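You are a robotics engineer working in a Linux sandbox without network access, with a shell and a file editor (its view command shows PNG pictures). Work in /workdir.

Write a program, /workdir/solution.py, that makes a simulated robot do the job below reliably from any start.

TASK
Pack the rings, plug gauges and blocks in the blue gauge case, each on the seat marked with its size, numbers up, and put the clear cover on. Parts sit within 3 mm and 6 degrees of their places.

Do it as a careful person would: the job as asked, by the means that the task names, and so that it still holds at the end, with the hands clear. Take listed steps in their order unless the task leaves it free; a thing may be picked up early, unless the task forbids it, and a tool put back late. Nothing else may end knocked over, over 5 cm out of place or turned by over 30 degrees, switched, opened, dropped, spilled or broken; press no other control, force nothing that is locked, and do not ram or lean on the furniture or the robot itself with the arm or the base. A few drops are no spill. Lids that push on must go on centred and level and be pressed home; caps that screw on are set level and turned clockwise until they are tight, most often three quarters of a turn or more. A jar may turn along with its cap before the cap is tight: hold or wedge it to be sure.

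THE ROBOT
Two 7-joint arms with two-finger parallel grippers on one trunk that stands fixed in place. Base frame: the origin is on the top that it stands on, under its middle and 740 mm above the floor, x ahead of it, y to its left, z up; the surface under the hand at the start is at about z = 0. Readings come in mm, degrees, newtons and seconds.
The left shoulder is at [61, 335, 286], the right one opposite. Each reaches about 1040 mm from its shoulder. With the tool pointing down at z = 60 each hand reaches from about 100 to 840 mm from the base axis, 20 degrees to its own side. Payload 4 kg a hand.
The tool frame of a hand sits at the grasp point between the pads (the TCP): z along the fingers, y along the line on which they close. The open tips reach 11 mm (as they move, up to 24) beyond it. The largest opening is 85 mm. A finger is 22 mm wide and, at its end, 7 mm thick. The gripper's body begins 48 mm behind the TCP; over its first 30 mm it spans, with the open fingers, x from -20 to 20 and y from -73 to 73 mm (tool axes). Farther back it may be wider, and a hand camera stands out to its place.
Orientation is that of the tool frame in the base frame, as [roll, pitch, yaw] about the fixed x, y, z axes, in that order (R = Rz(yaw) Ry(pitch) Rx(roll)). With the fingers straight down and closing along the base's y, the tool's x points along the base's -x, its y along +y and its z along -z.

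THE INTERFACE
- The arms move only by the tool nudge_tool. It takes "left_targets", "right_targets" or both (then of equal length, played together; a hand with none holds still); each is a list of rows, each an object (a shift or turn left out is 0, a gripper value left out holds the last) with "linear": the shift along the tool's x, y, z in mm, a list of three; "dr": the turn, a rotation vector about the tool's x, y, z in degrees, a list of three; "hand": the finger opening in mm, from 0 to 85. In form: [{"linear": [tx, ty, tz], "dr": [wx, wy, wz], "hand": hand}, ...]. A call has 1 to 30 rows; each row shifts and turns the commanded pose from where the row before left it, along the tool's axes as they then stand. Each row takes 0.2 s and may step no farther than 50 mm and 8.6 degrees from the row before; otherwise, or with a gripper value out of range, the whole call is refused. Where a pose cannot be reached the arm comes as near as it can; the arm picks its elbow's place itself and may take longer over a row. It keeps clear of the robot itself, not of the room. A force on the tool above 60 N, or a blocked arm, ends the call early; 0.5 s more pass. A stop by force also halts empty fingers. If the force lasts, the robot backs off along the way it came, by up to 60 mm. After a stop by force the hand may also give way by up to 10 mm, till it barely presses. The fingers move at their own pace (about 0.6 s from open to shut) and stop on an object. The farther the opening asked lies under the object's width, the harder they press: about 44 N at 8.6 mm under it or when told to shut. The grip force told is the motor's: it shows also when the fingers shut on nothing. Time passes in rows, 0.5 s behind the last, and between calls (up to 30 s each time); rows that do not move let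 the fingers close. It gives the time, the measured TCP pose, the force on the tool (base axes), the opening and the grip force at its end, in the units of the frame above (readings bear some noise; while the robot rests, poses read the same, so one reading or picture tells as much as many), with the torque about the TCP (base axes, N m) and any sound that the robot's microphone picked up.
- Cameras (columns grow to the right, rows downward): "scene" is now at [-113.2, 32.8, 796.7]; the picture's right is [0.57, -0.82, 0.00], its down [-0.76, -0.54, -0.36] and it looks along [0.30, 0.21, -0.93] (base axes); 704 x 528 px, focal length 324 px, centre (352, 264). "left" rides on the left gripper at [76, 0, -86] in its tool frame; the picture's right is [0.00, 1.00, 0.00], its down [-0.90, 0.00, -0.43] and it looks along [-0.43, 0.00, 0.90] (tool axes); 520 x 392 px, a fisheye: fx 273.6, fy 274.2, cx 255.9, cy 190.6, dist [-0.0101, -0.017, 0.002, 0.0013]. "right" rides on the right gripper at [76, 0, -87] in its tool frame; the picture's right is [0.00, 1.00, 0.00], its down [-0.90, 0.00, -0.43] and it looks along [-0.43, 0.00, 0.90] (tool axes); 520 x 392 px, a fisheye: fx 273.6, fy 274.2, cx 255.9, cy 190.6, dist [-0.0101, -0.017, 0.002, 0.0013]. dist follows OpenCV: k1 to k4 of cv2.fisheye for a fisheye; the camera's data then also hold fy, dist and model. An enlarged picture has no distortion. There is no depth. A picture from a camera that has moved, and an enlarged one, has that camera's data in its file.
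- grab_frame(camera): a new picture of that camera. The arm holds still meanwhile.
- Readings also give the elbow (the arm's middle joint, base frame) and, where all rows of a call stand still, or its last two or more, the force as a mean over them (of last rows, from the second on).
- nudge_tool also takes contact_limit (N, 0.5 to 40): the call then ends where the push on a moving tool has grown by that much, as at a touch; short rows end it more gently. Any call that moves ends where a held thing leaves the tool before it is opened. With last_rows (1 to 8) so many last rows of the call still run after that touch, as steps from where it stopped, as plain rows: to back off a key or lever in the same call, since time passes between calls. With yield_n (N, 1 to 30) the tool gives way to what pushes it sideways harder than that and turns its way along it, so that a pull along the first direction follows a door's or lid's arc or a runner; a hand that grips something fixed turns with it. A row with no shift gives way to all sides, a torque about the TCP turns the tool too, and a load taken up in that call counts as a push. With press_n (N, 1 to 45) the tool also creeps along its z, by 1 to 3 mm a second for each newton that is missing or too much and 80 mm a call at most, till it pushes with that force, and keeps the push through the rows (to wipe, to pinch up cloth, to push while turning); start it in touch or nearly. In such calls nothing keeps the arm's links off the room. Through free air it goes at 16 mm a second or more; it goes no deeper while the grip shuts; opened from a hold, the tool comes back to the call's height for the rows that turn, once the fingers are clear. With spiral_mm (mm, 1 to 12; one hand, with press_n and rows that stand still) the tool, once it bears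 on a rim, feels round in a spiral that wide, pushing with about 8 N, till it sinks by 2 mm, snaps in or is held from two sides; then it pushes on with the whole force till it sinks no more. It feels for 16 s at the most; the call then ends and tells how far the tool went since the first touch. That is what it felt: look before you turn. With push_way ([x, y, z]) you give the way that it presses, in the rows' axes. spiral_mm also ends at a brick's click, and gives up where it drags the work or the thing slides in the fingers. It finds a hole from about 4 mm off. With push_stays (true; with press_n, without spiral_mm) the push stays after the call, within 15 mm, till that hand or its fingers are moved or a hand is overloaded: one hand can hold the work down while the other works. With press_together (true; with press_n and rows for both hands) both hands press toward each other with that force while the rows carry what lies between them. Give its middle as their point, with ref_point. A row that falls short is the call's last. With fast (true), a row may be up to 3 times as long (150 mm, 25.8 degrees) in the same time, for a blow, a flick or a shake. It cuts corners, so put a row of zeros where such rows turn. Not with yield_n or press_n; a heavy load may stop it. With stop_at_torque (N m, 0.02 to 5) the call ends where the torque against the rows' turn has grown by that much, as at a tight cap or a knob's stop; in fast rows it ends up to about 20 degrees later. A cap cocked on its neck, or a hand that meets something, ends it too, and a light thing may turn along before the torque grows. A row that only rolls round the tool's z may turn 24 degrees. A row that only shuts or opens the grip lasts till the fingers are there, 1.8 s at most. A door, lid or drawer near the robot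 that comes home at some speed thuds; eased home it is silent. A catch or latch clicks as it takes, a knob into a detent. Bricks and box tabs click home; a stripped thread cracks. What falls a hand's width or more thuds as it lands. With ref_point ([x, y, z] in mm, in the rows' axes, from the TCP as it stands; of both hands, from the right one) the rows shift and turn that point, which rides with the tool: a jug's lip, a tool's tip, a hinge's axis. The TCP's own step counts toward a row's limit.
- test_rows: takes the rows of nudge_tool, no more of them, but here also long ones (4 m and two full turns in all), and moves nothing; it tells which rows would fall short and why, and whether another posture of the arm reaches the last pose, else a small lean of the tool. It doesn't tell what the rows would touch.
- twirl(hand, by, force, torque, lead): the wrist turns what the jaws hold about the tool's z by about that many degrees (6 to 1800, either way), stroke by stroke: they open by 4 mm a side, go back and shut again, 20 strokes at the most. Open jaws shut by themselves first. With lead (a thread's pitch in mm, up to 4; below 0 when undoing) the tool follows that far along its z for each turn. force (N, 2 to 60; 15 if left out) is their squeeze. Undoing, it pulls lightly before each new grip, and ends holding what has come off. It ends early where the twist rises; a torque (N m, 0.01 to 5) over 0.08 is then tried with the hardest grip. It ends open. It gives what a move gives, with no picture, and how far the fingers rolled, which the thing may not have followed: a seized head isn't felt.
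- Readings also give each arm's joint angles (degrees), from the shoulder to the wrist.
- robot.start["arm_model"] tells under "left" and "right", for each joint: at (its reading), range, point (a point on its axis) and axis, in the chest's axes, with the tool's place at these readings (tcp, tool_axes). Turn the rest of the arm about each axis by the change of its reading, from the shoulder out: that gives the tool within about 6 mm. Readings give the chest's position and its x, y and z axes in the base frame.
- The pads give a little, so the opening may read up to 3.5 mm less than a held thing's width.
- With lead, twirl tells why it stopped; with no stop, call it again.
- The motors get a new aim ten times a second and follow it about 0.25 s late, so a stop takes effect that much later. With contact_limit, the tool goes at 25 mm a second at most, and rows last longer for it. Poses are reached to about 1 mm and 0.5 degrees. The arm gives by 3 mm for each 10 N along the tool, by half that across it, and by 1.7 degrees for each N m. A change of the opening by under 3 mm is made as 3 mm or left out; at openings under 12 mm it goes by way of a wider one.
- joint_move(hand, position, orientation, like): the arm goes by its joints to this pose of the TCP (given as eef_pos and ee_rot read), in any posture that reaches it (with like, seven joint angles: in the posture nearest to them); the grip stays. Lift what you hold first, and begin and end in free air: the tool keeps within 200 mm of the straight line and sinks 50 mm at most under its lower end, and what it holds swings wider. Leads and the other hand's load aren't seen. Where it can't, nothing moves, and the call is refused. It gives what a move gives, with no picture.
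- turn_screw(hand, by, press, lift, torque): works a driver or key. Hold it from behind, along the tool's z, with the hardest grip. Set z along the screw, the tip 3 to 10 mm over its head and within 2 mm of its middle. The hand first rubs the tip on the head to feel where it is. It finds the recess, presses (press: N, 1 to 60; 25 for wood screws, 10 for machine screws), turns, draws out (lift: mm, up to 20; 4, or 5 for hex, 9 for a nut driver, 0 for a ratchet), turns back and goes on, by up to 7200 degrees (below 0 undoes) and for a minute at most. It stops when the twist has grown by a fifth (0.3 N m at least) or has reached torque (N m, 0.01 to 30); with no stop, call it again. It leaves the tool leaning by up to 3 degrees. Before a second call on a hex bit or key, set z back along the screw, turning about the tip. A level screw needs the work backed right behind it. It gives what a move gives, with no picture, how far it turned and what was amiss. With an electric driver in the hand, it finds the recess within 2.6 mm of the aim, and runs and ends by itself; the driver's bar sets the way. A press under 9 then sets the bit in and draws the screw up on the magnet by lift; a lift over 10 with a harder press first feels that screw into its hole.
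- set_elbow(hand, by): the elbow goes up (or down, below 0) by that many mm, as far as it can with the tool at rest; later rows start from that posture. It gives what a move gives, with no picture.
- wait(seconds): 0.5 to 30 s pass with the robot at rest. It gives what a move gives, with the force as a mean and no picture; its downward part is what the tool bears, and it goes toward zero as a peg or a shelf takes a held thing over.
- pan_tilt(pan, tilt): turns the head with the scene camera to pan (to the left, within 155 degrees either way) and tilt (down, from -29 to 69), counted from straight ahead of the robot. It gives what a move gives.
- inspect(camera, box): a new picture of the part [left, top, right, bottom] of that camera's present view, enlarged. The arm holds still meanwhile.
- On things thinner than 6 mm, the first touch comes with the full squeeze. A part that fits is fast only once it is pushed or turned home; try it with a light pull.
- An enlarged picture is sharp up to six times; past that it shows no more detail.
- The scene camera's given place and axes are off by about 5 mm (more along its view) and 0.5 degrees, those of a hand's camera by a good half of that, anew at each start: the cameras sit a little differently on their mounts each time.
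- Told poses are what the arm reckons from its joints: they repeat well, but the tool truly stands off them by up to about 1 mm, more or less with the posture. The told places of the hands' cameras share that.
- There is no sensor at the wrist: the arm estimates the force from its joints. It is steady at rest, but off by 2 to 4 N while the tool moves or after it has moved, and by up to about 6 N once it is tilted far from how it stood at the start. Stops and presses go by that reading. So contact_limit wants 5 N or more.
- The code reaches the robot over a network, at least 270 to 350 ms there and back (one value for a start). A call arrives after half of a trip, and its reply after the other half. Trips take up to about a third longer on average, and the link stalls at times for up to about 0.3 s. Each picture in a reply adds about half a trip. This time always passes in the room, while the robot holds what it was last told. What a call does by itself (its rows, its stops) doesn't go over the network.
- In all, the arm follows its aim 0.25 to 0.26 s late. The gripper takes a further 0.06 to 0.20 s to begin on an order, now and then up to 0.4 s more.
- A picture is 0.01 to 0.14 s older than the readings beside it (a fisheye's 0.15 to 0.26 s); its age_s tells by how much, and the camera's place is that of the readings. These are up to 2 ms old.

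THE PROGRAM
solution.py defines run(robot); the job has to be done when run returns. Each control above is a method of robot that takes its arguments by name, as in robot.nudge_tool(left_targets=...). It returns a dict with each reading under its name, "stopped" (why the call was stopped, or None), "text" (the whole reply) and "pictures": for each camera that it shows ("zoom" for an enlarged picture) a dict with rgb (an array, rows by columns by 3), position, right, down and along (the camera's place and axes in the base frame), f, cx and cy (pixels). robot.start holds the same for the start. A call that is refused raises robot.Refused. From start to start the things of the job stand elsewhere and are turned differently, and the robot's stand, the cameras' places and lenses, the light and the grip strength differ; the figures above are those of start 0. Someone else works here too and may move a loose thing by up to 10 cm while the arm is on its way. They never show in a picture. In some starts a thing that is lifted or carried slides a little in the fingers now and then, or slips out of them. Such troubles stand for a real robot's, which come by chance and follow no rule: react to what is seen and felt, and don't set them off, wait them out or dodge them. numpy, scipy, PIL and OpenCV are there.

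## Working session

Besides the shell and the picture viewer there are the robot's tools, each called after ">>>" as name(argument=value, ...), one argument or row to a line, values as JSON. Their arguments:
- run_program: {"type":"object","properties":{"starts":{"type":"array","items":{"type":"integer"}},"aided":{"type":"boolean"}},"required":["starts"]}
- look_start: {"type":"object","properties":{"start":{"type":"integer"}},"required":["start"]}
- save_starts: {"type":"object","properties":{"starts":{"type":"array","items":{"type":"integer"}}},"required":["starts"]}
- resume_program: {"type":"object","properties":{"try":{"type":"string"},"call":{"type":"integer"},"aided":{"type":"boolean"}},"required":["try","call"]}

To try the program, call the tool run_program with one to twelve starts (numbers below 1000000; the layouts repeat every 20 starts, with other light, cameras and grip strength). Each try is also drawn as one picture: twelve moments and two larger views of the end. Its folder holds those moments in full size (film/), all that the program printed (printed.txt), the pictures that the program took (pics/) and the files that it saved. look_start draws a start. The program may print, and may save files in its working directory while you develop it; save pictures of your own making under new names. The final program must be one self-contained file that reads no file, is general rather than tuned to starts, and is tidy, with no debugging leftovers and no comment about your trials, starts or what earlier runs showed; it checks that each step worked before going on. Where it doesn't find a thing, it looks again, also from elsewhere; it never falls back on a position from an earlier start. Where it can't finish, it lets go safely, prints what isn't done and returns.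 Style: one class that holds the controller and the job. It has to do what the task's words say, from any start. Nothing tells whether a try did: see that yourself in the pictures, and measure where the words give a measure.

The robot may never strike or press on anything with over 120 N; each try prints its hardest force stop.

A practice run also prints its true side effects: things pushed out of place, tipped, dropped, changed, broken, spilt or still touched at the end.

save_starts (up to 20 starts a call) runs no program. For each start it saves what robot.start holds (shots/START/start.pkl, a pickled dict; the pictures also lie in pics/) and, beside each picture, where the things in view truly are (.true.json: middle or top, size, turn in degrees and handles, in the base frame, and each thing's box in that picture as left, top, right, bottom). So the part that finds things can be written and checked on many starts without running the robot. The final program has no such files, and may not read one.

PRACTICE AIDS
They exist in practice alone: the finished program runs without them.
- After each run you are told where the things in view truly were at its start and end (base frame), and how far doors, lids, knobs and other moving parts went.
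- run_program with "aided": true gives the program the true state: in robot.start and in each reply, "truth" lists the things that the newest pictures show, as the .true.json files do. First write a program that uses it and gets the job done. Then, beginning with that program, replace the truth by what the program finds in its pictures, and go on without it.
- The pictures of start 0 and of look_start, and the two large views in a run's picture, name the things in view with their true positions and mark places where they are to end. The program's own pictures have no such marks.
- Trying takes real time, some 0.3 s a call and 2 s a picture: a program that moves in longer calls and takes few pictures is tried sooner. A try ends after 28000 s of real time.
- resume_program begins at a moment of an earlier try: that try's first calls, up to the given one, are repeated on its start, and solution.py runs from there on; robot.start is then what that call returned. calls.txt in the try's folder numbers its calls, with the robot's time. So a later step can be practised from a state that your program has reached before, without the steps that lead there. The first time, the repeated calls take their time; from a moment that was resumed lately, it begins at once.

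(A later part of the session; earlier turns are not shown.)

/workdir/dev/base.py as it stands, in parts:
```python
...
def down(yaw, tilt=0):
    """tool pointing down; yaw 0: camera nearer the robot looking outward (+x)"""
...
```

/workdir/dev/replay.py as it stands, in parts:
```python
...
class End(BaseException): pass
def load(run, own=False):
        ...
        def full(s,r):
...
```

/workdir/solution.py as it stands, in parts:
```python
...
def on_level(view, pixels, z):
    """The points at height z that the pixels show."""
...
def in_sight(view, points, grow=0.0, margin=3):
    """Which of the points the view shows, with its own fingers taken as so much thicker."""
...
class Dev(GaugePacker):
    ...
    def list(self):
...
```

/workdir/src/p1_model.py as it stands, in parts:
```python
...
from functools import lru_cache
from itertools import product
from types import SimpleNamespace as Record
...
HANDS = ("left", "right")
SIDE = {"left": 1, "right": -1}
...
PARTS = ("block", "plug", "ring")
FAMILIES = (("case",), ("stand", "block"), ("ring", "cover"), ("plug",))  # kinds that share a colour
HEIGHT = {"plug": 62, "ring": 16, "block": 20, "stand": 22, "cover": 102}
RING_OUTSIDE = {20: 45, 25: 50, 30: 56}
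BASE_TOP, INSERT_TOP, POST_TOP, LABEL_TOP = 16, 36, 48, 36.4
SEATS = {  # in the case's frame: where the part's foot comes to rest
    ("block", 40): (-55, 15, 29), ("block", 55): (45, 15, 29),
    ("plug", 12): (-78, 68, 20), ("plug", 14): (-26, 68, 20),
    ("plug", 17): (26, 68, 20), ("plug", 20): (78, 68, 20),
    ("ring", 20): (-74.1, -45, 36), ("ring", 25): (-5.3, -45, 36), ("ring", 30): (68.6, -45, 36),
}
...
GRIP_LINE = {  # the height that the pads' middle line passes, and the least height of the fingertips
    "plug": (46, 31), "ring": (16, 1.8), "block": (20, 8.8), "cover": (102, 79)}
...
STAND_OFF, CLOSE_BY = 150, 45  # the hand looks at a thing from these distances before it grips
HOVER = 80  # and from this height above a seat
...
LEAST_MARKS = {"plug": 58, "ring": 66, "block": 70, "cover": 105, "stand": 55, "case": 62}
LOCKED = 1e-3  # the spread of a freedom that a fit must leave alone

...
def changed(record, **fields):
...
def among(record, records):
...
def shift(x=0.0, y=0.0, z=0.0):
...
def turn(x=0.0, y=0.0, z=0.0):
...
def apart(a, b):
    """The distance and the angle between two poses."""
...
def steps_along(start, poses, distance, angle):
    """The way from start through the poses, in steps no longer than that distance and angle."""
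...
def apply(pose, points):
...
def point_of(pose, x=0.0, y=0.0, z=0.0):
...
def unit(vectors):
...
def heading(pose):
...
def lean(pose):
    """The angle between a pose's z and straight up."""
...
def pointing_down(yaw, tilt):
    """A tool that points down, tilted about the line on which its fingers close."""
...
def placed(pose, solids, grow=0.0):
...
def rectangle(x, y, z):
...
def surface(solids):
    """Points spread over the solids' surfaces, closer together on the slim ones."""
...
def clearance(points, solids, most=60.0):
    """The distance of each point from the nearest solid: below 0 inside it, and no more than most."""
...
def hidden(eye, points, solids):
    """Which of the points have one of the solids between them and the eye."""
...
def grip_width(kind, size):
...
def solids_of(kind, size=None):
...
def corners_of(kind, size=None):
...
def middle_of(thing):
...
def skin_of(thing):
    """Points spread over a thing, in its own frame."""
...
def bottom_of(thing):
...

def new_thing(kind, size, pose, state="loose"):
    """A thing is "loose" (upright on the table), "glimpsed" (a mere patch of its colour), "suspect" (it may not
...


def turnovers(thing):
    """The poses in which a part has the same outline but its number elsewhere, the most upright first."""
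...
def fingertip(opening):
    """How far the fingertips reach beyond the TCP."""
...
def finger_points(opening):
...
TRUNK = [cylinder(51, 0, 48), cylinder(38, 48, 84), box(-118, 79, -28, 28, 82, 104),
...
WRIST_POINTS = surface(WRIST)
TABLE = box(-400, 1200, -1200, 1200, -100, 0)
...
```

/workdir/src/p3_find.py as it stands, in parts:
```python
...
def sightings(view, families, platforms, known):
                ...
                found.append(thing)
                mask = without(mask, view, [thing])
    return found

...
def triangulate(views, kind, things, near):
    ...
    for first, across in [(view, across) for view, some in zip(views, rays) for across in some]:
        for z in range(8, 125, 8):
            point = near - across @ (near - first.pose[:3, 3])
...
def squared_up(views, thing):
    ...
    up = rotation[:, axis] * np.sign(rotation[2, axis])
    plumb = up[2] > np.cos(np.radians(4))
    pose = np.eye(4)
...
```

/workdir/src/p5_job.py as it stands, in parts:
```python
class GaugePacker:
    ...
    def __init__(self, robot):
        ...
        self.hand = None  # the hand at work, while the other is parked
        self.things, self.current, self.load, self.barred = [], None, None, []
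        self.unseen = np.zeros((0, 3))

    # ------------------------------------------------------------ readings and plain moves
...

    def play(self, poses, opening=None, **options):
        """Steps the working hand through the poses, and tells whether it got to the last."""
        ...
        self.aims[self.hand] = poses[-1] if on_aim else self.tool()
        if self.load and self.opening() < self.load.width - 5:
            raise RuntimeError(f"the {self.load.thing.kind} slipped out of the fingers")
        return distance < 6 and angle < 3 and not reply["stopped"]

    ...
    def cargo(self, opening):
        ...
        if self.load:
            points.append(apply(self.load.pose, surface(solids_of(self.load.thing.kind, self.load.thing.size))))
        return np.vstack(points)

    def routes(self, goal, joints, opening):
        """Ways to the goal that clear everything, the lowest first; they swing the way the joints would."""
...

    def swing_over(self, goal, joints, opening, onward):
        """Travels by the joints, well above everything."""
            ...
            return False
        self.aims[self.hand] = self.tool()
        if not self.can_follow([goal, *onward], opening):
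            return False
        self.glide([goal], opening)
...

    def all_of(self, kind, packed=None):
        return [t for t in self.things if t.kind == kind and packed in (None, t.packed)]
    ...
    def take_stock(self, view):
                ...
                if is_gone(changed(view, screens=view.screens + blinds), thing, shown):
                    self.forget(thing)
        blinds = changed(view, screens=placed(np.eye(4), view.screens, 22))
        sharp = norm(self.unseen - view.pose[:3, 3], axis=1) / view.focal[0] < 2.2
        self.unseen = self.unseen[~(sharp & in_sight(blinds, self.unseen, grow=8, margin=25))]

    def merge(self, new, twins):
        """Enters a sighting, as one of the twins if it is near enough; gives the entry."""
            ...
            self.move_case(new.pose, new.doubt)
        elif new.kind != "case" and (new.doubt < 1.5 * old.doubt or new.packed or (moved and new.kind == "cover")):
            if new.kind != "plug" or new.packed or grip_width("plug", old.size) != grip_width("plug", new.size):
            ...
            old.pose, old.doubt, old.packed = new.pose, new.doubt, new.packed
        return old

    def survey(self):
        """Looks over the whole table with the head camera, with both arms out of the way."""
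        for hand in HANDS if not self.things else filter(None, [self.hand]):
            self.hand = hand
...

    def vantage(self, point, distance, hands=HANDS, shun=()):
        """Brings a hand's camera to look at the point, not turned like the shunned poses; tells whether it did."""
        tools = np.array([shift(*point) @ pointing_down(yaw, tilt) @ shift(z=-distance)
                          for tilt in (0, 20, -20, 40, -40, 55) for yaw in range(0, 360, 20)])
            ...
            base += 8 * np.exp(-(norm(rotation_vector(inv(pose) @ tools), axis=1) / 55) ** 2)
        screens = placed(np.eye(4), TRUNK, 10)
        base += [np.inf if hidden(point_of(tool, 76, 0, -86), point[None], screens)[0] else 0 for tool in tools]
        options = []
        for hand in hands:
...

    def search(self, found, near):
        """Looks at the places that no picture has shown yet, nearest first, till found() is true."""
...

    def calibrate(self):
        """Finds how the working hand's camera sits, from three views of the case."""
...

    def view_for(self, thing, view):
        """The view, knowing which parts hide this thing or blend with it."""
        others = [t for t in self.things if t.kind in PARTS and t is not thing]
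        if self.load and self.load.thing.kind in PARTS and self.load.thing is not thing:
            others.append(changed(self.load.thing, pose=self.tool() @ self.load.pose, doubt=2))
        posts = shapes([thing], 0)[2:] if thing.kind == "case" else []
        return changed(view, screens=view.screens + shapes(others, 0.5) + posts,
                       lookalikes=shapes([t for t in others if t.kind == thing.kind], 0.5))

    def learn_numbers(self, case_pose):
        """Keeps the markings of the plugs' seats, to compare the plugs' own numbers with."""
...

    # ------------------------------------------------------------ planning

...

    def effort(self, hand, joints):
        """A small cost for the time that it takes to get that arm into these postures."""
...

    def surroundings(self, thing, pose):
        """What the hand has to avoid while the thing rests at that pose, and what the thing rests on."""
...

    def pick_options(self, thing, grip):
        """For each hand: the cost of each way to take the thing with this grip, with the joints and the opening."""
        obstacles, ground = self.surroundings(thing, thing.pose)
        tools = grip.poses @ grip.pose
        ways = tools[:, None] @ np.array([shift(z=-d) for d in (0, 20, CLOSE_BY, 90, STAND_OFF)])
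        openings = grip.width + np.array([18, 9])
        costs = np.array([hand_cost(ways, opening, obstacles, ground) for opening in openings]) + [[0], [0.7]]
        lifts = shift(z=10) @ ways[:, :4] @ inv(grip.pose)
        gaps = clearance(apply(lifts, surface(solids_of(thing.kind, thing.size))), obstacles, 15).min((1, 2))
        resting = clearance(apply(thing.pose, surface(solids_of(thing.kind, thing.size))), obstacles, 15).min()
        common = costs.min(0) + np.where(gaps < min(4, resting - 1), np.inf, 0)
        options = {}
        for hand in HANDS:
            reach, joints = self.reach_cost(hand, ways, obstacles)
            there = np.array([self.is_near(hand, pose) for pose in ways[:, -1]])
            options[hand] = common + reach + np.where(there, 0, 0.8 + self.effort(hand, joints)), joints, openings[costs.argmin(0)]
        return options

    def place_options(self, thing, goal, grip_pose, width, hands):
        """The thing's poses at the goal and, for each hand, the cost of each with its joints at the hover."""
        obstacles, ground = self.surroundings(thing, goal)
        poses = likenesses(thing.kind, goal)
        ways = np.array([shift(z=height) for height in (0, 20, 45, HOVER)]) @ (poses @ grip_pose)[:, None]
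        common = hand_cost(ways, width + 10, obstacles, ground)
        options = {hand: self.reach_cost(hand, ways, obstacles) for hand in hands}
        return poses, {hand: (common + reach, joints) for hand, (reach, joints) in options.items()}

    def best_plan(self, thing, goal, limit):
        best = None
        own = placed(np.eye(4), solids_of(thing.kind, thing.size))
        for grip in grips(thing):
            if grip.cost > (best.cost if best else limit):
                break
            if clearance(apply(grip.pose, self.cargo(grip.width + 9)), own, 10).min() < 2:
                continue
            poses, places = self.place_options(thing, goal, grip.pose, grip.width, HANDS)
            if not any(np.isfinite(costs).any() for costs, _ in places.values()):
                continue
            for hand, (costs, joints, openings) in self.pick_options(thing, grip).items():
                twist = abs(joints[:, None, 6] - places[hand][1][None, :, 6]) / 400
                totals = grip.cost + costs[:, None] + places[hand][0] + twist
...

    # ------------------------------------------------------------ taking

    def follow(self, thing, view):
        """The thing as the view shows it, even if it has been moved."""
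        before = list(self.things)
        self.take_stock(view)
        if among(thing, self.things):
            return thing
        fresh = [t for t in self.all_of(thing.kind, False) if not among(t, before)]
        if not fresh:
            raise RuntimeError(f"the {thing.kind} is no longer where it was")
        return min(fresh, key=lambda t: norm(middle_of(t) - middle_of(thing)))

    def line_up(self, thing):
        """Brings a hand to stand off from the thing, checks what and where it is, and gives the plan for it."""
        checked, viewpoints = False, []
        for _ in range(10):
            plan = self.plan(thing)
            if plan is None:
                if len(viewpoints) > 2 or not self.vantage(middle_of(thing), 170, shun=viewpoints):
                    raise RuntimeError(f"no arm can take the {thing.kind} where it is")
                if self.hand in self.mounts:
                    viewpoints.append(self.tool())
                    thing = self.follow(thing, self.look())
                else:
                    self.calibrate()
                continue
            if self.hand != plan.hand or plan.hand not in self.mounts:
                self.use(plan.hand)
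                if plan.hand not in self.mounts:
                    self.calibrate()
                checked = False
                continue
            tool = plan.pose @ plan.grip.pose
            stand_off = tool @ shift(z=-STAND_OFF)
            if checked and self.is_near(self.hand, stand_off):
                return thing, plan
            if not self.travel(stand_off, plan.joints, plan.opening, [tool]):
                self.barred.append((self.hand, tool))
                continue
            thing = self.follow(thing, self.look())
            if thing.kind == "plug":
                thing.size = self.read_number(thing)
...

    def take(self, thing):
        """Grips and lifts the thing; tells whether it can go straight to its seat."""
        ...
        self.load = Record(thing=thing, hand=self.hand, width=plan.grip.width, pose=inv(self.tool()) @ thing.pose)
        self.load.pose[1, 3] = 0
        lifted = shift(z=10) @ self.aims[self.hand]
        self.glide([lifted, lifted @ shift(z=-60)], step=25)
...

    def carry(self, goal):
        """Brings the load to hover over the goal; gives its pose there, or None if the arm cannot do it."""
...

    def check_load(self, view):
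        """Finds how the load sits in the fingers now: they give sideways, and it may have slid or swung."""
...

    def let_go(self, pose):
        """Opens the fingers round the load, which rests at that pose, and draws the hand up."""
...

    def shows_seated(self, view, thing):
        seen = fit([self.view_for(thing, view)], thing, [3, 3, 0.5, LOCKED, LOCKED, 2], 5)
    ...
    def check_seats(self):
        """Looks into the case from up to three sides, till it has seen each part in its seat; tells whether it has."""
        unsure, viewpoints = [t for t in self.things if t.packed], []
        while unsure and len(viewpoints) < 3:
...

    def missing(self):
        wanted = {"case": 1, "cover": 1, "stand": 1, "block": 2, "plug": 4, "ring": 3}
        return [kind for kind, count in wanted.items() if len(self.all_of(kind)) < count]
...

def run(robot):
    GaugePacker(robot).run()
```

```bash
cd /workdir && cat > src/p4_plan.py <<'E'


# ---------------------------------------------------------------- grips and what they cost

def shapes(things, margin=1.0):
    """The solids of the things, widened by that share of the doubt about their places."""
    widening = margin * np.array([1, 1, 0])
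    return [s for t in things for s in placed(t.pose, solids_of(t.kind, t.size), t.doubt * widening)]


def likenesses(kind, pose):
    """The poses in which a thing of that kind is the same as in this one, and has its y as level."""
    spins = kind in ("plug", "ring") and abs(pose[2, 2]) > 0.999
    return np.array([pose @ turn(z=angle) for angle in range(0, 360, 15 if spins else 180)])


def attitudes(thing):
    """The poses in which the thing can rest on the table: upright, on its side and upside down."""
    rolls = {"cover": [turn()], "plug": [turn(), turn(y=90)], "ring": [turn(), turn(y=90), turn(y=180)],
             "block": [turn(), turn(x=90), turn(x=180)]}[thing.kind]
    return [shift(z=-bottom_of(changed(thing, pose=pose))) @ pose for pose in rolls]


def lift_of(thing):
    """How far the thing has to rise straight up before it is free of what it rests on."""
    return 10 if stands_on_table(thing) else 75 if thing.kind == "cover" else 25


def steepness(angle):
    return (angle / 32) ** 2 + abs(angle) / 50


def seating_grips(thing):
    """Ways to hold an upright thing that leave the fingers clear of its seat, the plainest first.

    A grip has the tool's pose in the thing's frame, and the thing's poses that it goes with."""
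    line, floor = GRIP_LINE[thing.kind]
    found = []
    for tilt, yaw in product((0, 15, -15, 30, -30, 45, -45, 60, -60), (0, 90) if thing.kind == "block" else (0,)):
        width = thing.size if yaw else grip_width(thing.kind, thing.size)
        sine, cosine = abs(np.sin(np.radians(tilt))), np.cos(np.radians(tilt))
        depth = min(23, (line - floor - 11 * sine) / cosine)
        found.append(Record(pose=shift(z=line) @ pointing_down(yaw, tilt) @ shift(z=depth - fingertip(width)),
                            width=width, poses=likenesses(thing.kind, thing.pose), cost=steepness(tilt) + yaw / 225))
    return sorted(found, key=lambda grip: grip.cost)


def pinches(thing):
    """Where the pads can close on a part: a frame whose y runs from pad to pad, the width and the points of contact."""
    if thing.kind == "plug":
        found = [(shift(z=41), grip_width("plug", thing.size), 0, 11), (shift(z=31) @ turn(x=90), 62, 4, 4)]
    elif thing.kind == "ring":
        found = [(shift(z=8), RING_OUTSIDE[thing.size], 0, 7)]
    else:
        found = [(shift(z=10) @ way, width, 9, 9) for way, width in ((turn(), 20), (turn(x=90), 20), (turn(z=90), thing.size))]
    grid = np.array(list(product(np.linspace(-1, 1, 9), [0], np.linspace(-1, 1, 9))))
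    return [(frame, width, apply(frame, grid * [x, 0, z])) for frame, width, x, z in found]


def turning_grips(thing, attitude):
    """Ways to hold a part, however it lies, that also let it be set on the table in that attitude."""
    found, alike, floor = [], likenesses(thing.kind, thing.pose), bottom_of(thing)
    for (frame, width, contact), tilt, roll in product(pinches(thing), range(0, 360, 15), (0, 180)):
        aim = frame @ turn(y=tilt) @ turn(z=roll)
        poses = alike[lean(alike @ aim) > 117]
        if not len(poses) or lean(attitude @ aim) < 117:
            continue
        tools = np.array([*shift(z=-floor) @ poses, attitude]) @ aim
        x, _, z = apply(inv(aim), contact).T
        for side in (0, 5, -5, 10, -10):
            heights = apply(tools, rectangle(11, width / 2 + 7, 0) + [side, 0, 0])[..., 2].min(1)
            deepest = min(12, ((heights - 1.5) / -tools[:, 2, 2]).min())
            for depth in (deepest, deepest - 4):
                share = np.mean((abs(x - side) < 11) & (z < depth - 1))
                if share > 0.25:
                    cost = steepness(180 - lean(tools).min()) + 3 * (1 - share) + abs(side) / 30
                    found.append(Record(pose=aim @ shift(side, 0, depth - fingertip(width)), width=width, poses=poses, cost=cost))
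    return sorted(found, key=lambda grip: grip.cost)


def crowding(gaps, least, ample):
    """A cost that grows as the gaps shrink from ample to least, and is infinite below that."""
    return np.where(gaps < least, np.inf, 3 * np.clip((ample - gaps) / (ample - least), 0, 1) ** 2)


def hand_cost(tools, opening, obstacles, ground):
    """For each way (a row of tool poses), how close the hand comes to things; its tips may skim the ground."""
    fingers = apply(tools, finger_points(round(opening)))
    gaps = np.minimum(clearance(fingers, obstacles, 15).min((1, 2)),
                      clearance(apply(tools, WRIST_POINTS), obstacles + ground, 21).min((1, 2)) - 6)
    return np.where(clearance(fingers, ground, 5).min((1, 2)) > 0.5, crowding(gaps, 2.5, 14), np.inf)


def arm_cost(arm, tools, obstacles):
    """For each way, the cost of the arm's best posture from its first pose to its last, and the last joint angles."""
    swivels = (0, 50, -50)
    first, reached = (np.concatenate(parts) for parts in zip(*(posture(arm, tools[:, 0], s) for s in swivels)))
    last, reached_last = inverse(arm, np.tile(tools[:, -1], (len(swivels), 1, 1)), first, 5)
    cost = np.where(reached & reached_last, np.maximum(strain(arm, first), strain(arm, last)), np.inf)
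    for joints in (first, last):
        _, points, _ = forward(arm, joints)
        shares = np.linspace(0, 1, 7)[:, None]
        bones = np.concatenate([points[:, a, None] + shares * (points[:, b] - points[:, a])[:, None]
                                for a, b in ((2, 3), (3, 5), (5, 6))], 1)
        cost = cost + 0.5 * crowding(clearance(bones, obstacles, 90).min(1) - 46, 6, 40)
    cost = (cost + abs(first[:, 2]) / 60).reshape(len(swivels), -1)
    best = cost.argmin(0), np.arange(len(tools))
    return cost[best], last.reshape(len(swivels), -1, 7)[best]
E
python3 - <<'E'
import re
p='/workdir/src/p1_model.py'; s=open(p).read()
s=s.replace('''def new_thing(kind''','''def stands_on_table(thing):
    return lean(thing.pose) < 1 and thing.pose[2, 3] < 5


def new_thing(kind''')
s=s.replace('''HEIGHT = {''','''COUNT = {"case": 1, "cover": 1, "stand": 1, "block": 2, "plug": 4, "ring": 3}
HEIGHT = {''',1)
s=s.replace('''LOCKED = 1e-3''','''UNSURE = ("glimpsed", "suspect")  # the states of things that have to be measured before they are touched
LOCKED = 1e-3''')
open(p,'w').write(s)
p='/workdir/src/p3_find.py'; s=open(p).read()
s=s.replace('''                mask = without(mask, view, [thing])
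''','''                mask = without(mask, view, [thing]) & (thing.kind != "case")
''')
s=s.replace("for z in range(8, 125, 8):","for z in range(8, 150, 8):")
s=s.replace("plumb = up[2] > np.cos(np.radians(4))","plumb = up[2] > np.cos(np.radians(6 if thing.kind == \"plug\" and axis < 2 else 4))")
open(p,'w').write(s)
E
cat > /tmp/edit5.py <<'E'
p='/workdir/src/p5_job.py'; s=open(p).read()
def rep(a,b,n=1):
    global s
    assert s.count(a)>=1, a
    s=s.replace(a,b) if n==0 else s.replace(a,b,n)
def between(a,b,new):
    global s
    i=s.index(a); j=s.index(b,i)
    s=s[:i]+new+s[j:]

rep('''        self.things, self.current, self.load, self.barred = [], None, None, []
        self.unseen = np.zeros((0, 3))
''','''        self.things, self.current, self.load = [], None, None
        self.barred = []  # the tool poses that a hand failed to get to
        self.dismissed = []  # the places where a supposed thing turned out not to be
        self.unseen = np.zeros((0, 3))  # the places on the table that no picture has shown
        self.not_found = set()  # the kinds that were short after the last search
''')
rep('''        if self.load and self.opening() < self.load.width - 5:
            raise RuntimeError(f"the {self.load.thing.kind} slipped out of the fingers")
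        return distance''','''        self.check_grip()
        return distance''')
rep('''    def play(self, poses''','''    def has_slipped(self):
        return self.load and self.readings[self.load.hand + "_grip_width"] < self.load.width - 5

    def check_grip(self):
        if self.has_slipped():
            raise RuntimeError(f"the {self.load.thing.kind} slipped out of the fingers")

    def play(self, poses''')
rep('''            points.append(apply(self.load.pose, surface(solids_of(self.load.thing.kind, self.load.thing.size))))''',
    '''            points.append(apply(self.load.pose, skin_of(self.load.thing)))''')

between('    def routes(self','    def swing_over','''    def routes(self, goal, joints, opening, raised):
        """Ways to the goal that clear everything, the lowest first.

        They swing the way the joints would, with the shoulder raised by that angle on the way."""
        start, now, cargo = self.aims[self.hand], self.joints(), self.cargo(opening)
        obstacles = self.obstacles() + [TABLE]

        def bottom(pose):
            return apply(pose, cargo)[:, 2].min()

        def gap(poses):
            return clearance(apply(np.array(poses), cargo), obstacles, 20).min()

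        shares = np.linspace(0, 1, int(abs(joints - now).max() / 24) + 2)
        shares = np.r_[0, shares, 1] if raised else shares
        postures = now + shares[:, None] * (joints - now) - [0, raised, 0, 0, 0, 0, 0]
        swing = [start, *forward(self.arms[self.hand], postures)[0][1:-1], goal]
        bottoms = np.array([bottom(pose) for pose in swing])
        needed = min(13, 0.85 * gap([start, goal]))
        distance, angle = apart(start, goal)
        if not raised and distance < 70 and angle < 20 and gap(steps_along(start, [goal], 15, 5)) > needed:
            yield [goal]
        if lean(np.array(swing)).min() < 110:
            return
        for floor, bulge in product((76, 97, 120, 170, 250), (0, 130)):
            heights = np.maximum(floor, bottoms if raised else bottoms[0] + shares * (bottoms[-1] - bottoms[0]))
            route = [shift(bulge * np.sin(np.pi * share), 0, rise) @ pose
                     for pose, share, rise in zip(swing, shares, heights - bottoms)]
            route = route[int(heights[0] < bottoms[0] + 0.01):] + [goal] * int(heights[-1] > bottoms[-1] + 0.01)
            if gap(steps_along(start, route, 25, 12)) > needed:
                yield route

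    def travel(self, goal, joints, opening=None, onward=()):
        """Brings the hand to the goal, in a posture from which it can go on through the onward poses."""
        widest = max(opening or 0, self.opening())
        for raised in (0, 18, 32):
            for route in islice(self.routes(goal, joints, widest, raised), 2):
                if self.can_follow(route + list(onward), opening):
                    self.glide(route, opening, 30 if self.load else 45)
                    return True
        return self.swing_over(goal, joints, opening, onward)

''')
rep('''        self.aims[self.hand] = self.tool()
        if not self.can_follow([goal, *onward], opening):''','''        self.aims[self.hand] = self.tool()
        self.check_grip()
        if not self.can_follow([goal, *onward], opening):''')

between('    def all_of(self','    def merge(self','''    # ------------------------------------------------------------ keeping track of the things

    def all_of(self, kind, *states):
        return [t for t in self.things if t.kind == kind and (t.state in states or not states)]

    def in_state(self, *states):
        return [t for t in self.things if t.state in states]

    def certain(self):
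        return self.in_state("loose", "measured", "packed")

    def missing(self):
        kinds = [t.kind for t in self.certain()] + ([self.load.thing.kind] if self.load else [])
        return {kind for kind, count in COUNT.items() if kinds.count(kind) < count}

    def free_sizes(self, kind):
        return [size for part, size in SEATS if part == kind and all(t.size != size for t in self.all_of(kind, "packed"))]

    def case(self):
        return self.all_of("case")[0]

    def move_case(self, pose, doubt):
        """Notes where the case stands, and with it the parts in it."""
        case, pose = self.case(), shift(*pose[:2, 3]) @ turn(z=heading(pose))
        for thing in self.in_state("packed"):
            thing.pose = pose @ inv(case.pose) @ thing.pose
        case.pose, case.doubt = pose, doubt

    def platforms(self):
        return [s for s in shapes(self.all_of("case") + self.all_of("stand"), 0) if not s.round]

    def forget(self, thing):
        self.things = [t for t in self.things if t is not thing]

    def take_stock(self, view):
        """Brings the list of things up to date with what the view shows."""
        known, others, shown = self.in_state("measured", "packed"), self.in_state("loose", *UNSURE), []
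        case_is_located = any(case.doubt < 2 for case in self.all_of("case"))
        for new in sightings(view, FAMILIES[case_is_located:], self.platforms(), known):
            new.doubt = min(20, view.accuracy * norm(new.pose[:3, 3] - view.pose[:3, 3]) * max(1, 64 / new.seen) ** 2)
            new = right_way_round(view, new) if new.kind == "case" else new
            is_known = any(t.kind == new.kind and norm(middle_of(t) - middle_of(new)) < new.doubt + 10 for t in known)
            if not is_known and (new.kind not in PARTS or self.free_sizes(new.kind)):
                shown.append(self.merge(new, [t for t in others if t.kind == new.kind and not among(t, shown)]))
        blinds = self.platforms() + shapes([t for t in known if t.kind in PARTS], 0)
        for thing in others:
            if thing.state == "loose" and thing.kind not in ("case", "stand") and not among(thing, shown):
                if is_gone(changed(view, screens=view.screens + blinds), thing, shown):
                    self.forget(thing)
        if self.mounts:
            self.note_glimpses(view)
        wary = changed(view, screens=placed(np.eye(4), view.screens, 22))
        sharp = norm(self.unseen - view.pose[:3, 3], axis=1) / view.focal[0] < 2.2
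        self.unseen = self.unseen[~(sharp & in_sight(wary, self.unseen, grow=8, margin=25))]

    def note_glimpses(self, view):
        """Enters the patches that may be a missing thing, unless they have twice been found to be none."""
        for kind in sorted(self.missing() - {"case", "stand"}):
            for pixel in glimpses(view, kind, self.certain()):
                lead = new_thing(kind, min(self.free_sizes(kind), default=None), np.eye(4), "glimpsed")
                lead.pose[:2, 3] = on_level(view, pixel, middle_of(lead)[2])[0, :2]
                failures = sum(other == kind and norm(spot[:2] - lead.pose[:2, 3]) < 35 for other, spot in self.dismissed)
                if failures < 2 and all(norm(middle_of(t)[:2] - lead.pose[:2, 3]) > 45 for t in self.all_of(kind, *UNSURE)):
                    self.things.append(lead)

''')
between('''        elif new.kind != "case" and (new.doubt''','''        return old

    def survey''','''        elif new.kind != "case" and (new.doubt < 1.5 * old.doubt or (moved and new.kind == "cover")):
            if new.kind != "plug" or grip_width("plug", old.size) != grip_width("plug", new.size):
                old.size = new.size
            old.pose, old.doubt = new.pose, new.doubt
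''')
rep('''        return old

    def survey''','''        return old

    # ------------------------------------------------------------ finding and measuring

    def survey''')
rep('''    def vantage(self, point, distance, hands=HANDS, shun=()):
        """Brings a hand's camera to look at the point, not turned like the shunned poses; tells whether it did."""
''','''    def vantage(self, point, distance, hands=HANDS, shun=(), facing=None):
        """Brings a hand's camera to look at the point, and tells whether it did.

        The hand is not turned like the shunned poses, and sees a face that has the given normal."""
''')
between('''        screens = placed(np.eye(4), TRUNK, 10)''','''        options = []''','''        eyes = apply(tools, [self.lenses[HANDS[0]].pose[:3, 3]])[:, 0]
        base[hidden(point, eyes, placed(np.eye(4), TRUNK, 10))] = np.inf
        if facing is not None:
            base[unit(eyes - point) @ facing < 0.55] = np.inf
''')
between('    def search(self','    def calibrate','''    def good_look(self, point, distance, shun=(), facing=None):
        """A view of the point by a calibrated camera, or None if no hand gets there."""
        while self.vantage(point, distance, HANDS, shun, facing):
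            if self.hand in self.mounts:
                return self.look()
            self.calibrate()
        return None

    def search(self):
        """Looks at the places that no picture has shown yet, till nothing is missing or there is a lead."""
        for _ in range(12):
            if not self.missing() or self.in_state(*UNSURE) or not len(self.unseen):
                break
            spot = self.unseen[norm(self.unseen[:, :2] - (300, 0), axis=1).argmin()]
            self.unseen = self.unseen[norm(self.unseen - spot, axis=1) > 45]
            if self.vantage(spot, 230):
                self.take_stock(self.look())

''')
between('    def view_for(self','    def learn_numbers','''    def view_for(self, thing, view):
        """The view, knowing what hides this thing or blends with it."""
        others = [t for t in self.certain() if t.kind in PARTS and t is not thing]
        if self.load and self.load.thing.kind in PARTS and self.load.thing is not thing:
            others.append(changed(self.load.thing, pose=self.tool() @ self.load.pose, doubt=2))
        screens = shapes([thing], 0)[2:] if thing.kind == "case" else placed(np.eye(4), self.platforms(), -1.5)
        return changed(view, screens=view.screens + screens + shapes(others, 0.5),
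                       lookalikes=shapes([t for t in others if t.kind == thing.kind], 0.5))

''')
between('''    # ------------------------------------------------------------ planning''','    def effort(self','''    def shows_number(self, thing):
        """Whether the working hand's camera sees print on the ring or block where its number belongs."""
        view = self.close_up(apply(thing.pose, corners_of(thing.kind, thing.size)))
        return inkiness(self.view_for(thing, view), thing) > 0.2

    def find_number(self, thing):
        """Turns the entry of a ring or block so that its z is toward its number: beneath it, if none is to be seen."""
        for thing.pose in turnovers(thing):
            face = point_of(thing.pose, z=HEIGHT[thing.kind])
            if lean(thing.pose) < 125 and self.vantage(face, 130, self.mounts, facing=thing.pose[:3, 2]):
                if self.shows_number(thing):
                    return

    def pin_down(self, thing):
        """Measures from three sides how a thing lies that may have fallen, or finds that it is not there."""
        views, viewpoints, point = [], [], middle_of(thing)
        for distance in (170, 130, 130):
            view = self.good_look(point, distance, viewpoints)
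            if view:
                self.take_stock(view)
                views.append(view)
                viewpoints.append(self.tool())
                point = triangulate(views, thing.kind, self.certain(), point)
        self.forget(thing)
        sizes = {"plug": (None, 20), "cover": (None,)}.get(thing.kind) or self.free_sizes(thing.kind)
        views, supports = [self.view_for(thing, view) for view in views], [TABLE] + shapes(self.certain(), 0)
        found = however_it_lies(views, thing.kind, sizes, point, supports) if views else None
        if not found or found.score < 0.6 or found.seen < 90:
            self.dismissed.append((thing.kind, point))
            return
        if abs(bottom_of(found)) < 3:
            found.pose[2, 3] -= bottom_of(found)
        if thing.state == "suspect" and thing.kind == "plug" and grip_width("plug", thing.size) == grip_width("plug", found.size):
            found.size = thing.size
        found.doubt, found.setbacks = 1.5, thing.setbacks
        self.current = found
        self.things = [t for t in self.things if t.kind != found.kind or norm(middle_of(t) - middle_of(found)) > 14] + [found]
        if found.kind in ("ring", "block"):
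            self.find_number(found)
        if found.kind == "cover" or found.size in self.free_sizes(found.kind):
            offsets = [apart(found.pose, seat) for seat in likenesses(found.kind, self.seat_of(found))]
            if lean(found.pose) < 1 and any(distance < 2.5 and angle < 8 for distance, angle in offsets):
                found.state = "packed"

    # ------------------------------------------------------------ planning

    def seat_of(self, thing):
        if thing.kind == "cover":
            return self.case().pose @ shift(z=BASE_TOP)
        sizes = self.free_sizes(thing.kind)
        return self.case().pose @ shift(*SEATS[thing.kind, thing.size if thing.size in sizes else sizes[0]])

    def free_spots(self, thing, attitude):
        """Poses in that attitude for the thing at two clear places on the table that both arms reach with ease."""
        x, y = np.meshgrid(np.arange(220, 580, 20), np.arange(-300, 301, 20))
        spots, obstacles = np.c_[x.ravel(), y.ravel(), np.full(x.size, 10.0)], self.obstacles(thing)
        room = clearance(spots, obstacles, 190 if thing.kind == "cover" else 100)
        merit = room - 0.08 * norm(spots[:, :2] - [390, 0], axis=1)
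        first = spots[merit.argmax()]
        second = spots[np.where(norm(spots - first, axis=1) > 120, merit, -np.inf).argmax()]
        poses = np.array([shift(*spot[:2]) @ turn(z=yaw) @ attitude for spot in (first, second) for yaw in range(0, 360, 20)])
        gaps = clearance(apply(poses, skin_of(thing)), obstacles, 15).min(1)
        return poses[gaps == gaps.max()]

''')
between('    def surroundings(self','''    # ------------------------------------------------------------ taking''','''    def pick_options(self, thing, grip):
        """For each hand: the cost of each way to take the thing with this grip, with the joints and the opening."""
        obstacles = self.obstacles(thing, *self.in_state("packed") if thing.kind == "cover" else ())
        if thing.state == "measured":
            obstacles = TRUNK + placed(np.eye(4), obstacles[len(TRUNK):], -2)  # it may lie against other things
        ways = (grip.poses @ grip.pose)[:, None] @ np.array([shift(z=-d) for d in (0, 20, CLOSE_BY, 90, STAND_OFF)])
        openings = grip.width + np.array([18, 9])
        costs = np.array([hand_cost(ways, opening, obstacles, [TABLE]) for opening in openings]) + [[0], [0.7]]
        lifts = shift(z=lift_of(thing)) @ ways[:, :4] @ inv(grip.pose)
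        gaps = clearance(apply(lifts, skin_of(thing)), obstacles, 15).min((1, 2))
        resting = clearance(apply(thing.pose, skin_of(thing)), obstacles, 15).min()
        common = costs.min(0) + np.where(gaps < min(4, resting - 1), np.inf, 0)
        options = {}
        for hand in HANDS if np.isfinite(common).any() else ():
            reach, joints = self.reach_cost(hand, ways, obstacles)
            there = np.array([self.is_near(hand, pose) for pose in ways[:, -1]])
            total = common + reach + np.where(there, 0, 0.8 + self.effort(hand, joints))
            if np.isfinite(total).any():
                options[hand] = total, joints, openings[costs.argmin(0)]
        return options

    def place_options(self, thing, goals, grip_pose, width, hand):
        """The cost of setting the thing down in each of these poses with that hand, and its joints at the hover."""
        obstacles, ground = self.obstacles(thing), [TABLE]
        if bottom_of(changed(thing, pose=goals[0])) > 5:
            case = shapes([self.case()], 0)
            posts = [s for s in case[2:] if norm((s.pose - goals[0])[:2, 3]) > 5]
            obstacles, ground = self.obstacles(thing, self.case()) + posts, ground + case[:2]
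        ways = np.array([shift(z=height) for height in (0, 20, 45, HOVER)]) @ (goals @ grip_pose)[:, None]
        reach, joints = self.reach_cost(hand, ways, obstacles)
        return hand_cost(ways, width + 10, obstacles, ground) + reach, joints

    def best_plan(self, thing, grips, goals, limit):
        """The cheapest way to bring the thing to one of the goals, with grips that cost no more than the limit."""
        plans = []
        for grip in grips:
            if grip.cost > min([plan.cost for plan in plans], default=limit) or len(plans) > 15:
                break
            if clearance(apply(grip.pose, self.cargo(grip.width + 9)), solids_of(thing.kind, thing.size), 10).min() < 2:
                continue
            for hand, (costs, joints, openings) in self.pick_options(thing, grip).items():
                end_costs, end_joints = self.place_options(thing, goals, grip.pose, grip.width, hand)
                totals = grip.cost + costs[:, None] + end_costs + abs(joints[:, None, 6] - end_joints[:, 6]) / 400
                pick, place = np.unravel_index(totals.argmin(), totals.shape)
                if np.isfinite(totals.min()):
                    plans.append(Record(cost=totals.min(), hand=hand, grip=grip, pose=grip.poses[pick], joints=joints[pick],
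                                        opening=openings[pick], goal=goals[place]))
        return min(plans, key=lambda plan: plan.cost, default=None)

    def courses(self, thing):
        """Grips for the thing and poses to bring it to, the most useful first, each with whether these are its seat."""
        if stands_on_table(thing) if thing.kind == "cover" else lean(thing.pose) < 1:
            yield seating_grips(thing), likenesses(thing.kind, self.seat_of(thing)), True
        if thing.kind == "cover" or lean(thing.pose) < 1:
            yield seating_grips(thing), self.free_spots(thing, np.eye(4)), False
        for attitude in attitudes(thing) if thing.kind in PARTS else ():
            if lean(attitude) < lean(thing.pose) + 45:
                yield turning_grips(thing, attitude), self.free_spots(thing, attitude), False

    def plan(self, thing):
        """How to get the thing to its seat, or else to lie so that this is easier; None if there is no way."""
        for grips, goals, direct in self.courses(thing):
            for _ in range(8):
                plan = self.best_plan(thing, grips, goals, 4 if direct else np.inf)
                if plan is None:
                    break
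                plan.direct = direct
                if self.hand not in (None, plan.hand) or all(
                        self.can_reach(plan.hand, pose @ plan.grip.pose, plan.opening) for pose in (plan.pose, plan.goal)):
                    return plan
        return None

''')
between('    def follow(self','    def take(self','''    def follow(self, thing, view):
        """The thing as the view shows it, even if it has been moved."""
        before = list(self.things)
        self.take_stock(view)
        if not among(thing, self.things):
            fresh = [t for t in self.all_of(thing.kind, "loose") if not among(t, before)]
            if not fresh:
                raise RuntimeError(f"the {thing.kind} is no longer where it was")
            self.current = thing = min(fresh, key=lambda t: norm(middle_of(t) - middle_of(thing)))
        if settle(self.view_for(thing, view), thing, 6).score < 0.5:
            raise RuntimeError(f"the {thing.kind} does not lie as it seemed to")
        return thing

    def identify(self, thing):
        """Looks at the number of an upright part; tells whether the thing is fit to be taken."""
        if thing.kind == "cover" or lean(thing.pose) > 1:
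            return True
        if thing.kind == "plug":
            thing.size = self.read_number(thing)
        elif thing.state == "loose" and not self.shows_number(thing):
            raise RuntimeError(f"the {thing.kind} shows no number on top")
        sizes = self.free_sizes(thing.kind)
        if thing.kind == "plug" and len(sizes) == 1:
            thing.size = sizes[0]
        return thing.size in sizes

    def line_up(self, thing):
        """Brings a hand to stand off from the thing, checks what and where it is, and gives the plan for it."""
        checked, viewpoints = False, []
        for _ in range(10):
            plan = self.plan(thing)
            if plan is None:
                view = self.good_look(middle_of(thing), 170, viewpoints) if len(viewpoints) < 2 else None
                if view is None:
                    raise RuntimeError(f"no arm can take the {thing.kind} where it is")
                viewpoints.append(self.tool())
                thing, checked = self.follow(thing, view), False
                continue
            if self.hand != plan.hand or plan.hand not in self.mounts:
                self.use(plan.hand)
                if plan.hand not in self.mounts:
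                    self.calibrate()
                checked = False
                continue
            tool = plan.pose @ plan.grip.pose
            stand_off = tool @ shift(z=-STAND_OFF)
            if checked and self.is_near(self.hand, stand_off):
                return thing, plan
            checked = False
            if self.travel(stand_off, plan.joints, plan.opening, [tool]):
                thing = self.follow(thing, self.look())
                checked = self.identify(thing)
            if not checked:
                self.barred.append((self.hand, tool))
        raise RuntimeError(f"could not line up on the {thing.kind}")

''')
rep('''        self.load.pose[1, 3] = 0
        lifted = shift(z=10) @''','''        self.load.pose[1, 3] = inv(plan.grip.pose)[1, 3]  # the pads have centred it
        lifted = shift(z=lift_of(thing)) @''')
between('    def carry(self','    def check_load','''    def carry(self, goals):
        """Brings the load to hover over one of the goals and gives that one, or None if the arm cannot do it."""
        grip = inv(self.load.pose)
        for _ in range(5):
            costs, joints = self.place_options(self.load.thing, goals, grip, self.load.width, self.hand)
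            best = (costs + self.effort(self.hand, joints)).argmin()
            if not np.isfinite(costs[best]):
                break
            tool = goals[best] @ grip
            if self.travel(shift(z=HOVER) @ tool, joints[best], onward=[tool]):
                return goals[best]
            self.barred.append((self.hand, tool))
        return None

''')
between('    def let_go(self','    def shows_seated','''    def let_go(self, pose, state):
        """Opens the fingers round the load, which rests at that pose, and draws the hand up."""
        thing, width, self.load = self.load.thing, self.load.width, None
        thing.pose, thing.state, thing.doubt = pose, state, 1.5
        self.things.append(thing)
        self.set_fingers(width + 10)
        self.glide([shift(z=HOVER) @ self.aims[self.hand]], step=25)
        return thing

    def set_aside(self):
        """Sets the load on a clear place of the table, as nearly upright as the grip allows."""
        thing = self.load.thing
        spots = (self.carry(self.free_spots(thing, attitude)) for attitude in attitudes(thing))
        spot = next((spot for spot in spots if spot is not None), None)
        if spot is None:
            raise RuntimeError(f"found no place to set the {thing.kind} down")
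        if lean(spot) < 1:
            self.check_load(self.look())
        tool = spot @ inv(self.load.pose)
        self.glide([shift(z=15) @ tool], step=25)
        self.feel(shift(z=-3) @ tool, 8, 3)
        self.let_go(spot, "loose" if lean(spot) < 1 else "measured")

    def pack(self, thing):
        """Takes the thing to its seat, or at least nearer to it."""
        direct = self.take(thing)
        thing = self.load.thing
        seat = self.carry(likenesses(thing.kind, self.seat_of(thing))) if direct else None
        if seat is None:
            self.set_aside()
            return
        self.let_go(self.insert(seat), "suspect")
        if not self.shows_seated(self.look(), thing):
            raise RuntimeError(f"the {thing.kind} does not sit in its seat")
        thing.state, self.barred = "packed", []

''')
rep('''        unsure, viewpoints = [t for t in self.things if t.packed], []''','''        unsure, viewpoints = self.in_state("packed"), []''')
rep('''            self.forget(thing)
        if unsure:
            self.take_stock(view)
        return not unsure''','''            thing.state = "suspect"
        return not unsure''')
between('    def missing(self):\n        wanted','\n\ndef run(robot)','''    def to_do(self):
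        """The things that are next in line: the parts, and the cover once every seat is filled."""
        kinds = [kind for kind in PARTS if self.free_sizes(kind)] or ["cover"]
        waiting = [t for t in self.things if t.state in UNSURE or (t.kind in kinds and t.state != "packed")]
        states, shoulder = (*UNSURE, "measured", "loose"), (60, 330 * SIDE.get(self.hand, 0))
        return sorted(waiting if self.all_of("case") else [], key=lambda t: (
            t.setbacks // 2, states.index(t.state), (*PARTS, "cover").index(t.kind), norm(t.pose[:2, 3] - shoulder)))

    def next_thing(self):
        """The thing to deal with next, after a search if something has gone missing; None if there is none."""
        missing = self.missing()
        self.things = [t for t in self.things if t.state not in UNSURE or t.kind in missing]
        if not self.in_state(*UNSURE) and (missing - self.not_found or not self.to_do()):
            self.survey()
            self.search()
            if not self.in_state(*UNSURE):
                self.not_found = self.missing()
        return next(iter(self.to_do()), None)

    def recover(self):
        """After a setback: notes where a lost load fell, frees the hand, backs it off and looks again."""
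        if self.has_slipped():
            lost, hand, self.load = self.load.thing, self.load.hand, None
            lost.pose, lost.state, lost.doubt = shift(*point_of(self.tool(hand), z=15)[:2]), "suspect", 20
            self.things.append(lost)
        if self.hand is None:
            return
        if not self.load:
            self.set_fingers(np.clip(self.opening() + 8, 30, 85))
        aim, height = self.aims[self.hand], self.tool()[2, 3]
        if height < 170:
            self.glide([shift(z=190 - height) @ aim if self.load else aim @ shift(z=height - 190)], step=25)
        if not self.load:
            self.take_stock(self.look())
        if any(case.doubt >= 20 for case in self.all_of("case")):
            self.survey()

    def step(self):
        """Deals with one thing; tells whether there may be more to do."""
        if self.load:
            self.use(self.load.hand)
            self.set_aside()
        self.current = None
        thing = self.current = self.next_thing()
        if thing is None:
            return False
        if thing.state in UNSURE:
            self.pin_down(thing)
        elif thing.kind != "cover" or not stands_on_table(thing) or self.check_seats():
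            self.pack(thing)
        return not self.all_of("cover", "packed")

    def withdraw(self):
        """Lowers whatever is still held till it rests, lets go of it and takes the hand away."""
        if self.load and not self.has_slipped():
            self.use(self.load.hand)
            self.feel(shift(z=-self.tool()[2, 3]) @ self.aims[self.hand], 8)
            self.let_go(self.tool() @ self.load.pose, "suspect")
        self.load = None
        if self.hand:
            self.park()

    def run(self):
        troubled = False
        for _ in range(70):
            try:
                if troubled:
                    self.recover()
                troubled = False
                if not self.step():
                    break
            except (RuntimeError, self.robot.Refused) as setback:
                print(f"Trying again: {setback}.")
                troubled = True
                if self.current and self.current.state != "packed":
                    self.current.state = "suspect"
                    self.current.setbacks += 1
        try:
            self.withdraw()
        except (RuntimeError, self.robot.Refused) as setback:
            print(f"The hand stays where it is: {setback}.")
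        left = [f"{kind} {size}" for kind in PARTS for size in self.free_sizes(kind)]
        left += [] if self.all_of("cover", "packed") else ["the cover"]
        print("Not done: " + ", ".join(left) if left else "All gauges are packed and the cover is on.")
''')
open(p,'w').write(s)
p='/workdir/src/p1_model.py'; s=open(p).read()
rep("from itertools import product","from itertools import islice, product")
open(p,'w').write(s)
E
cp src/p5_job.py /tmp/p5_before.py; python3 /tmp/edit5.py && dev/build.sh final && python3 -m pyflakes solution.py; grep -n "\.packed\|surroundings\|free_spot(" src/*.py
```

```text
1850 solution.py
python3.13: No module named pyflakes
```

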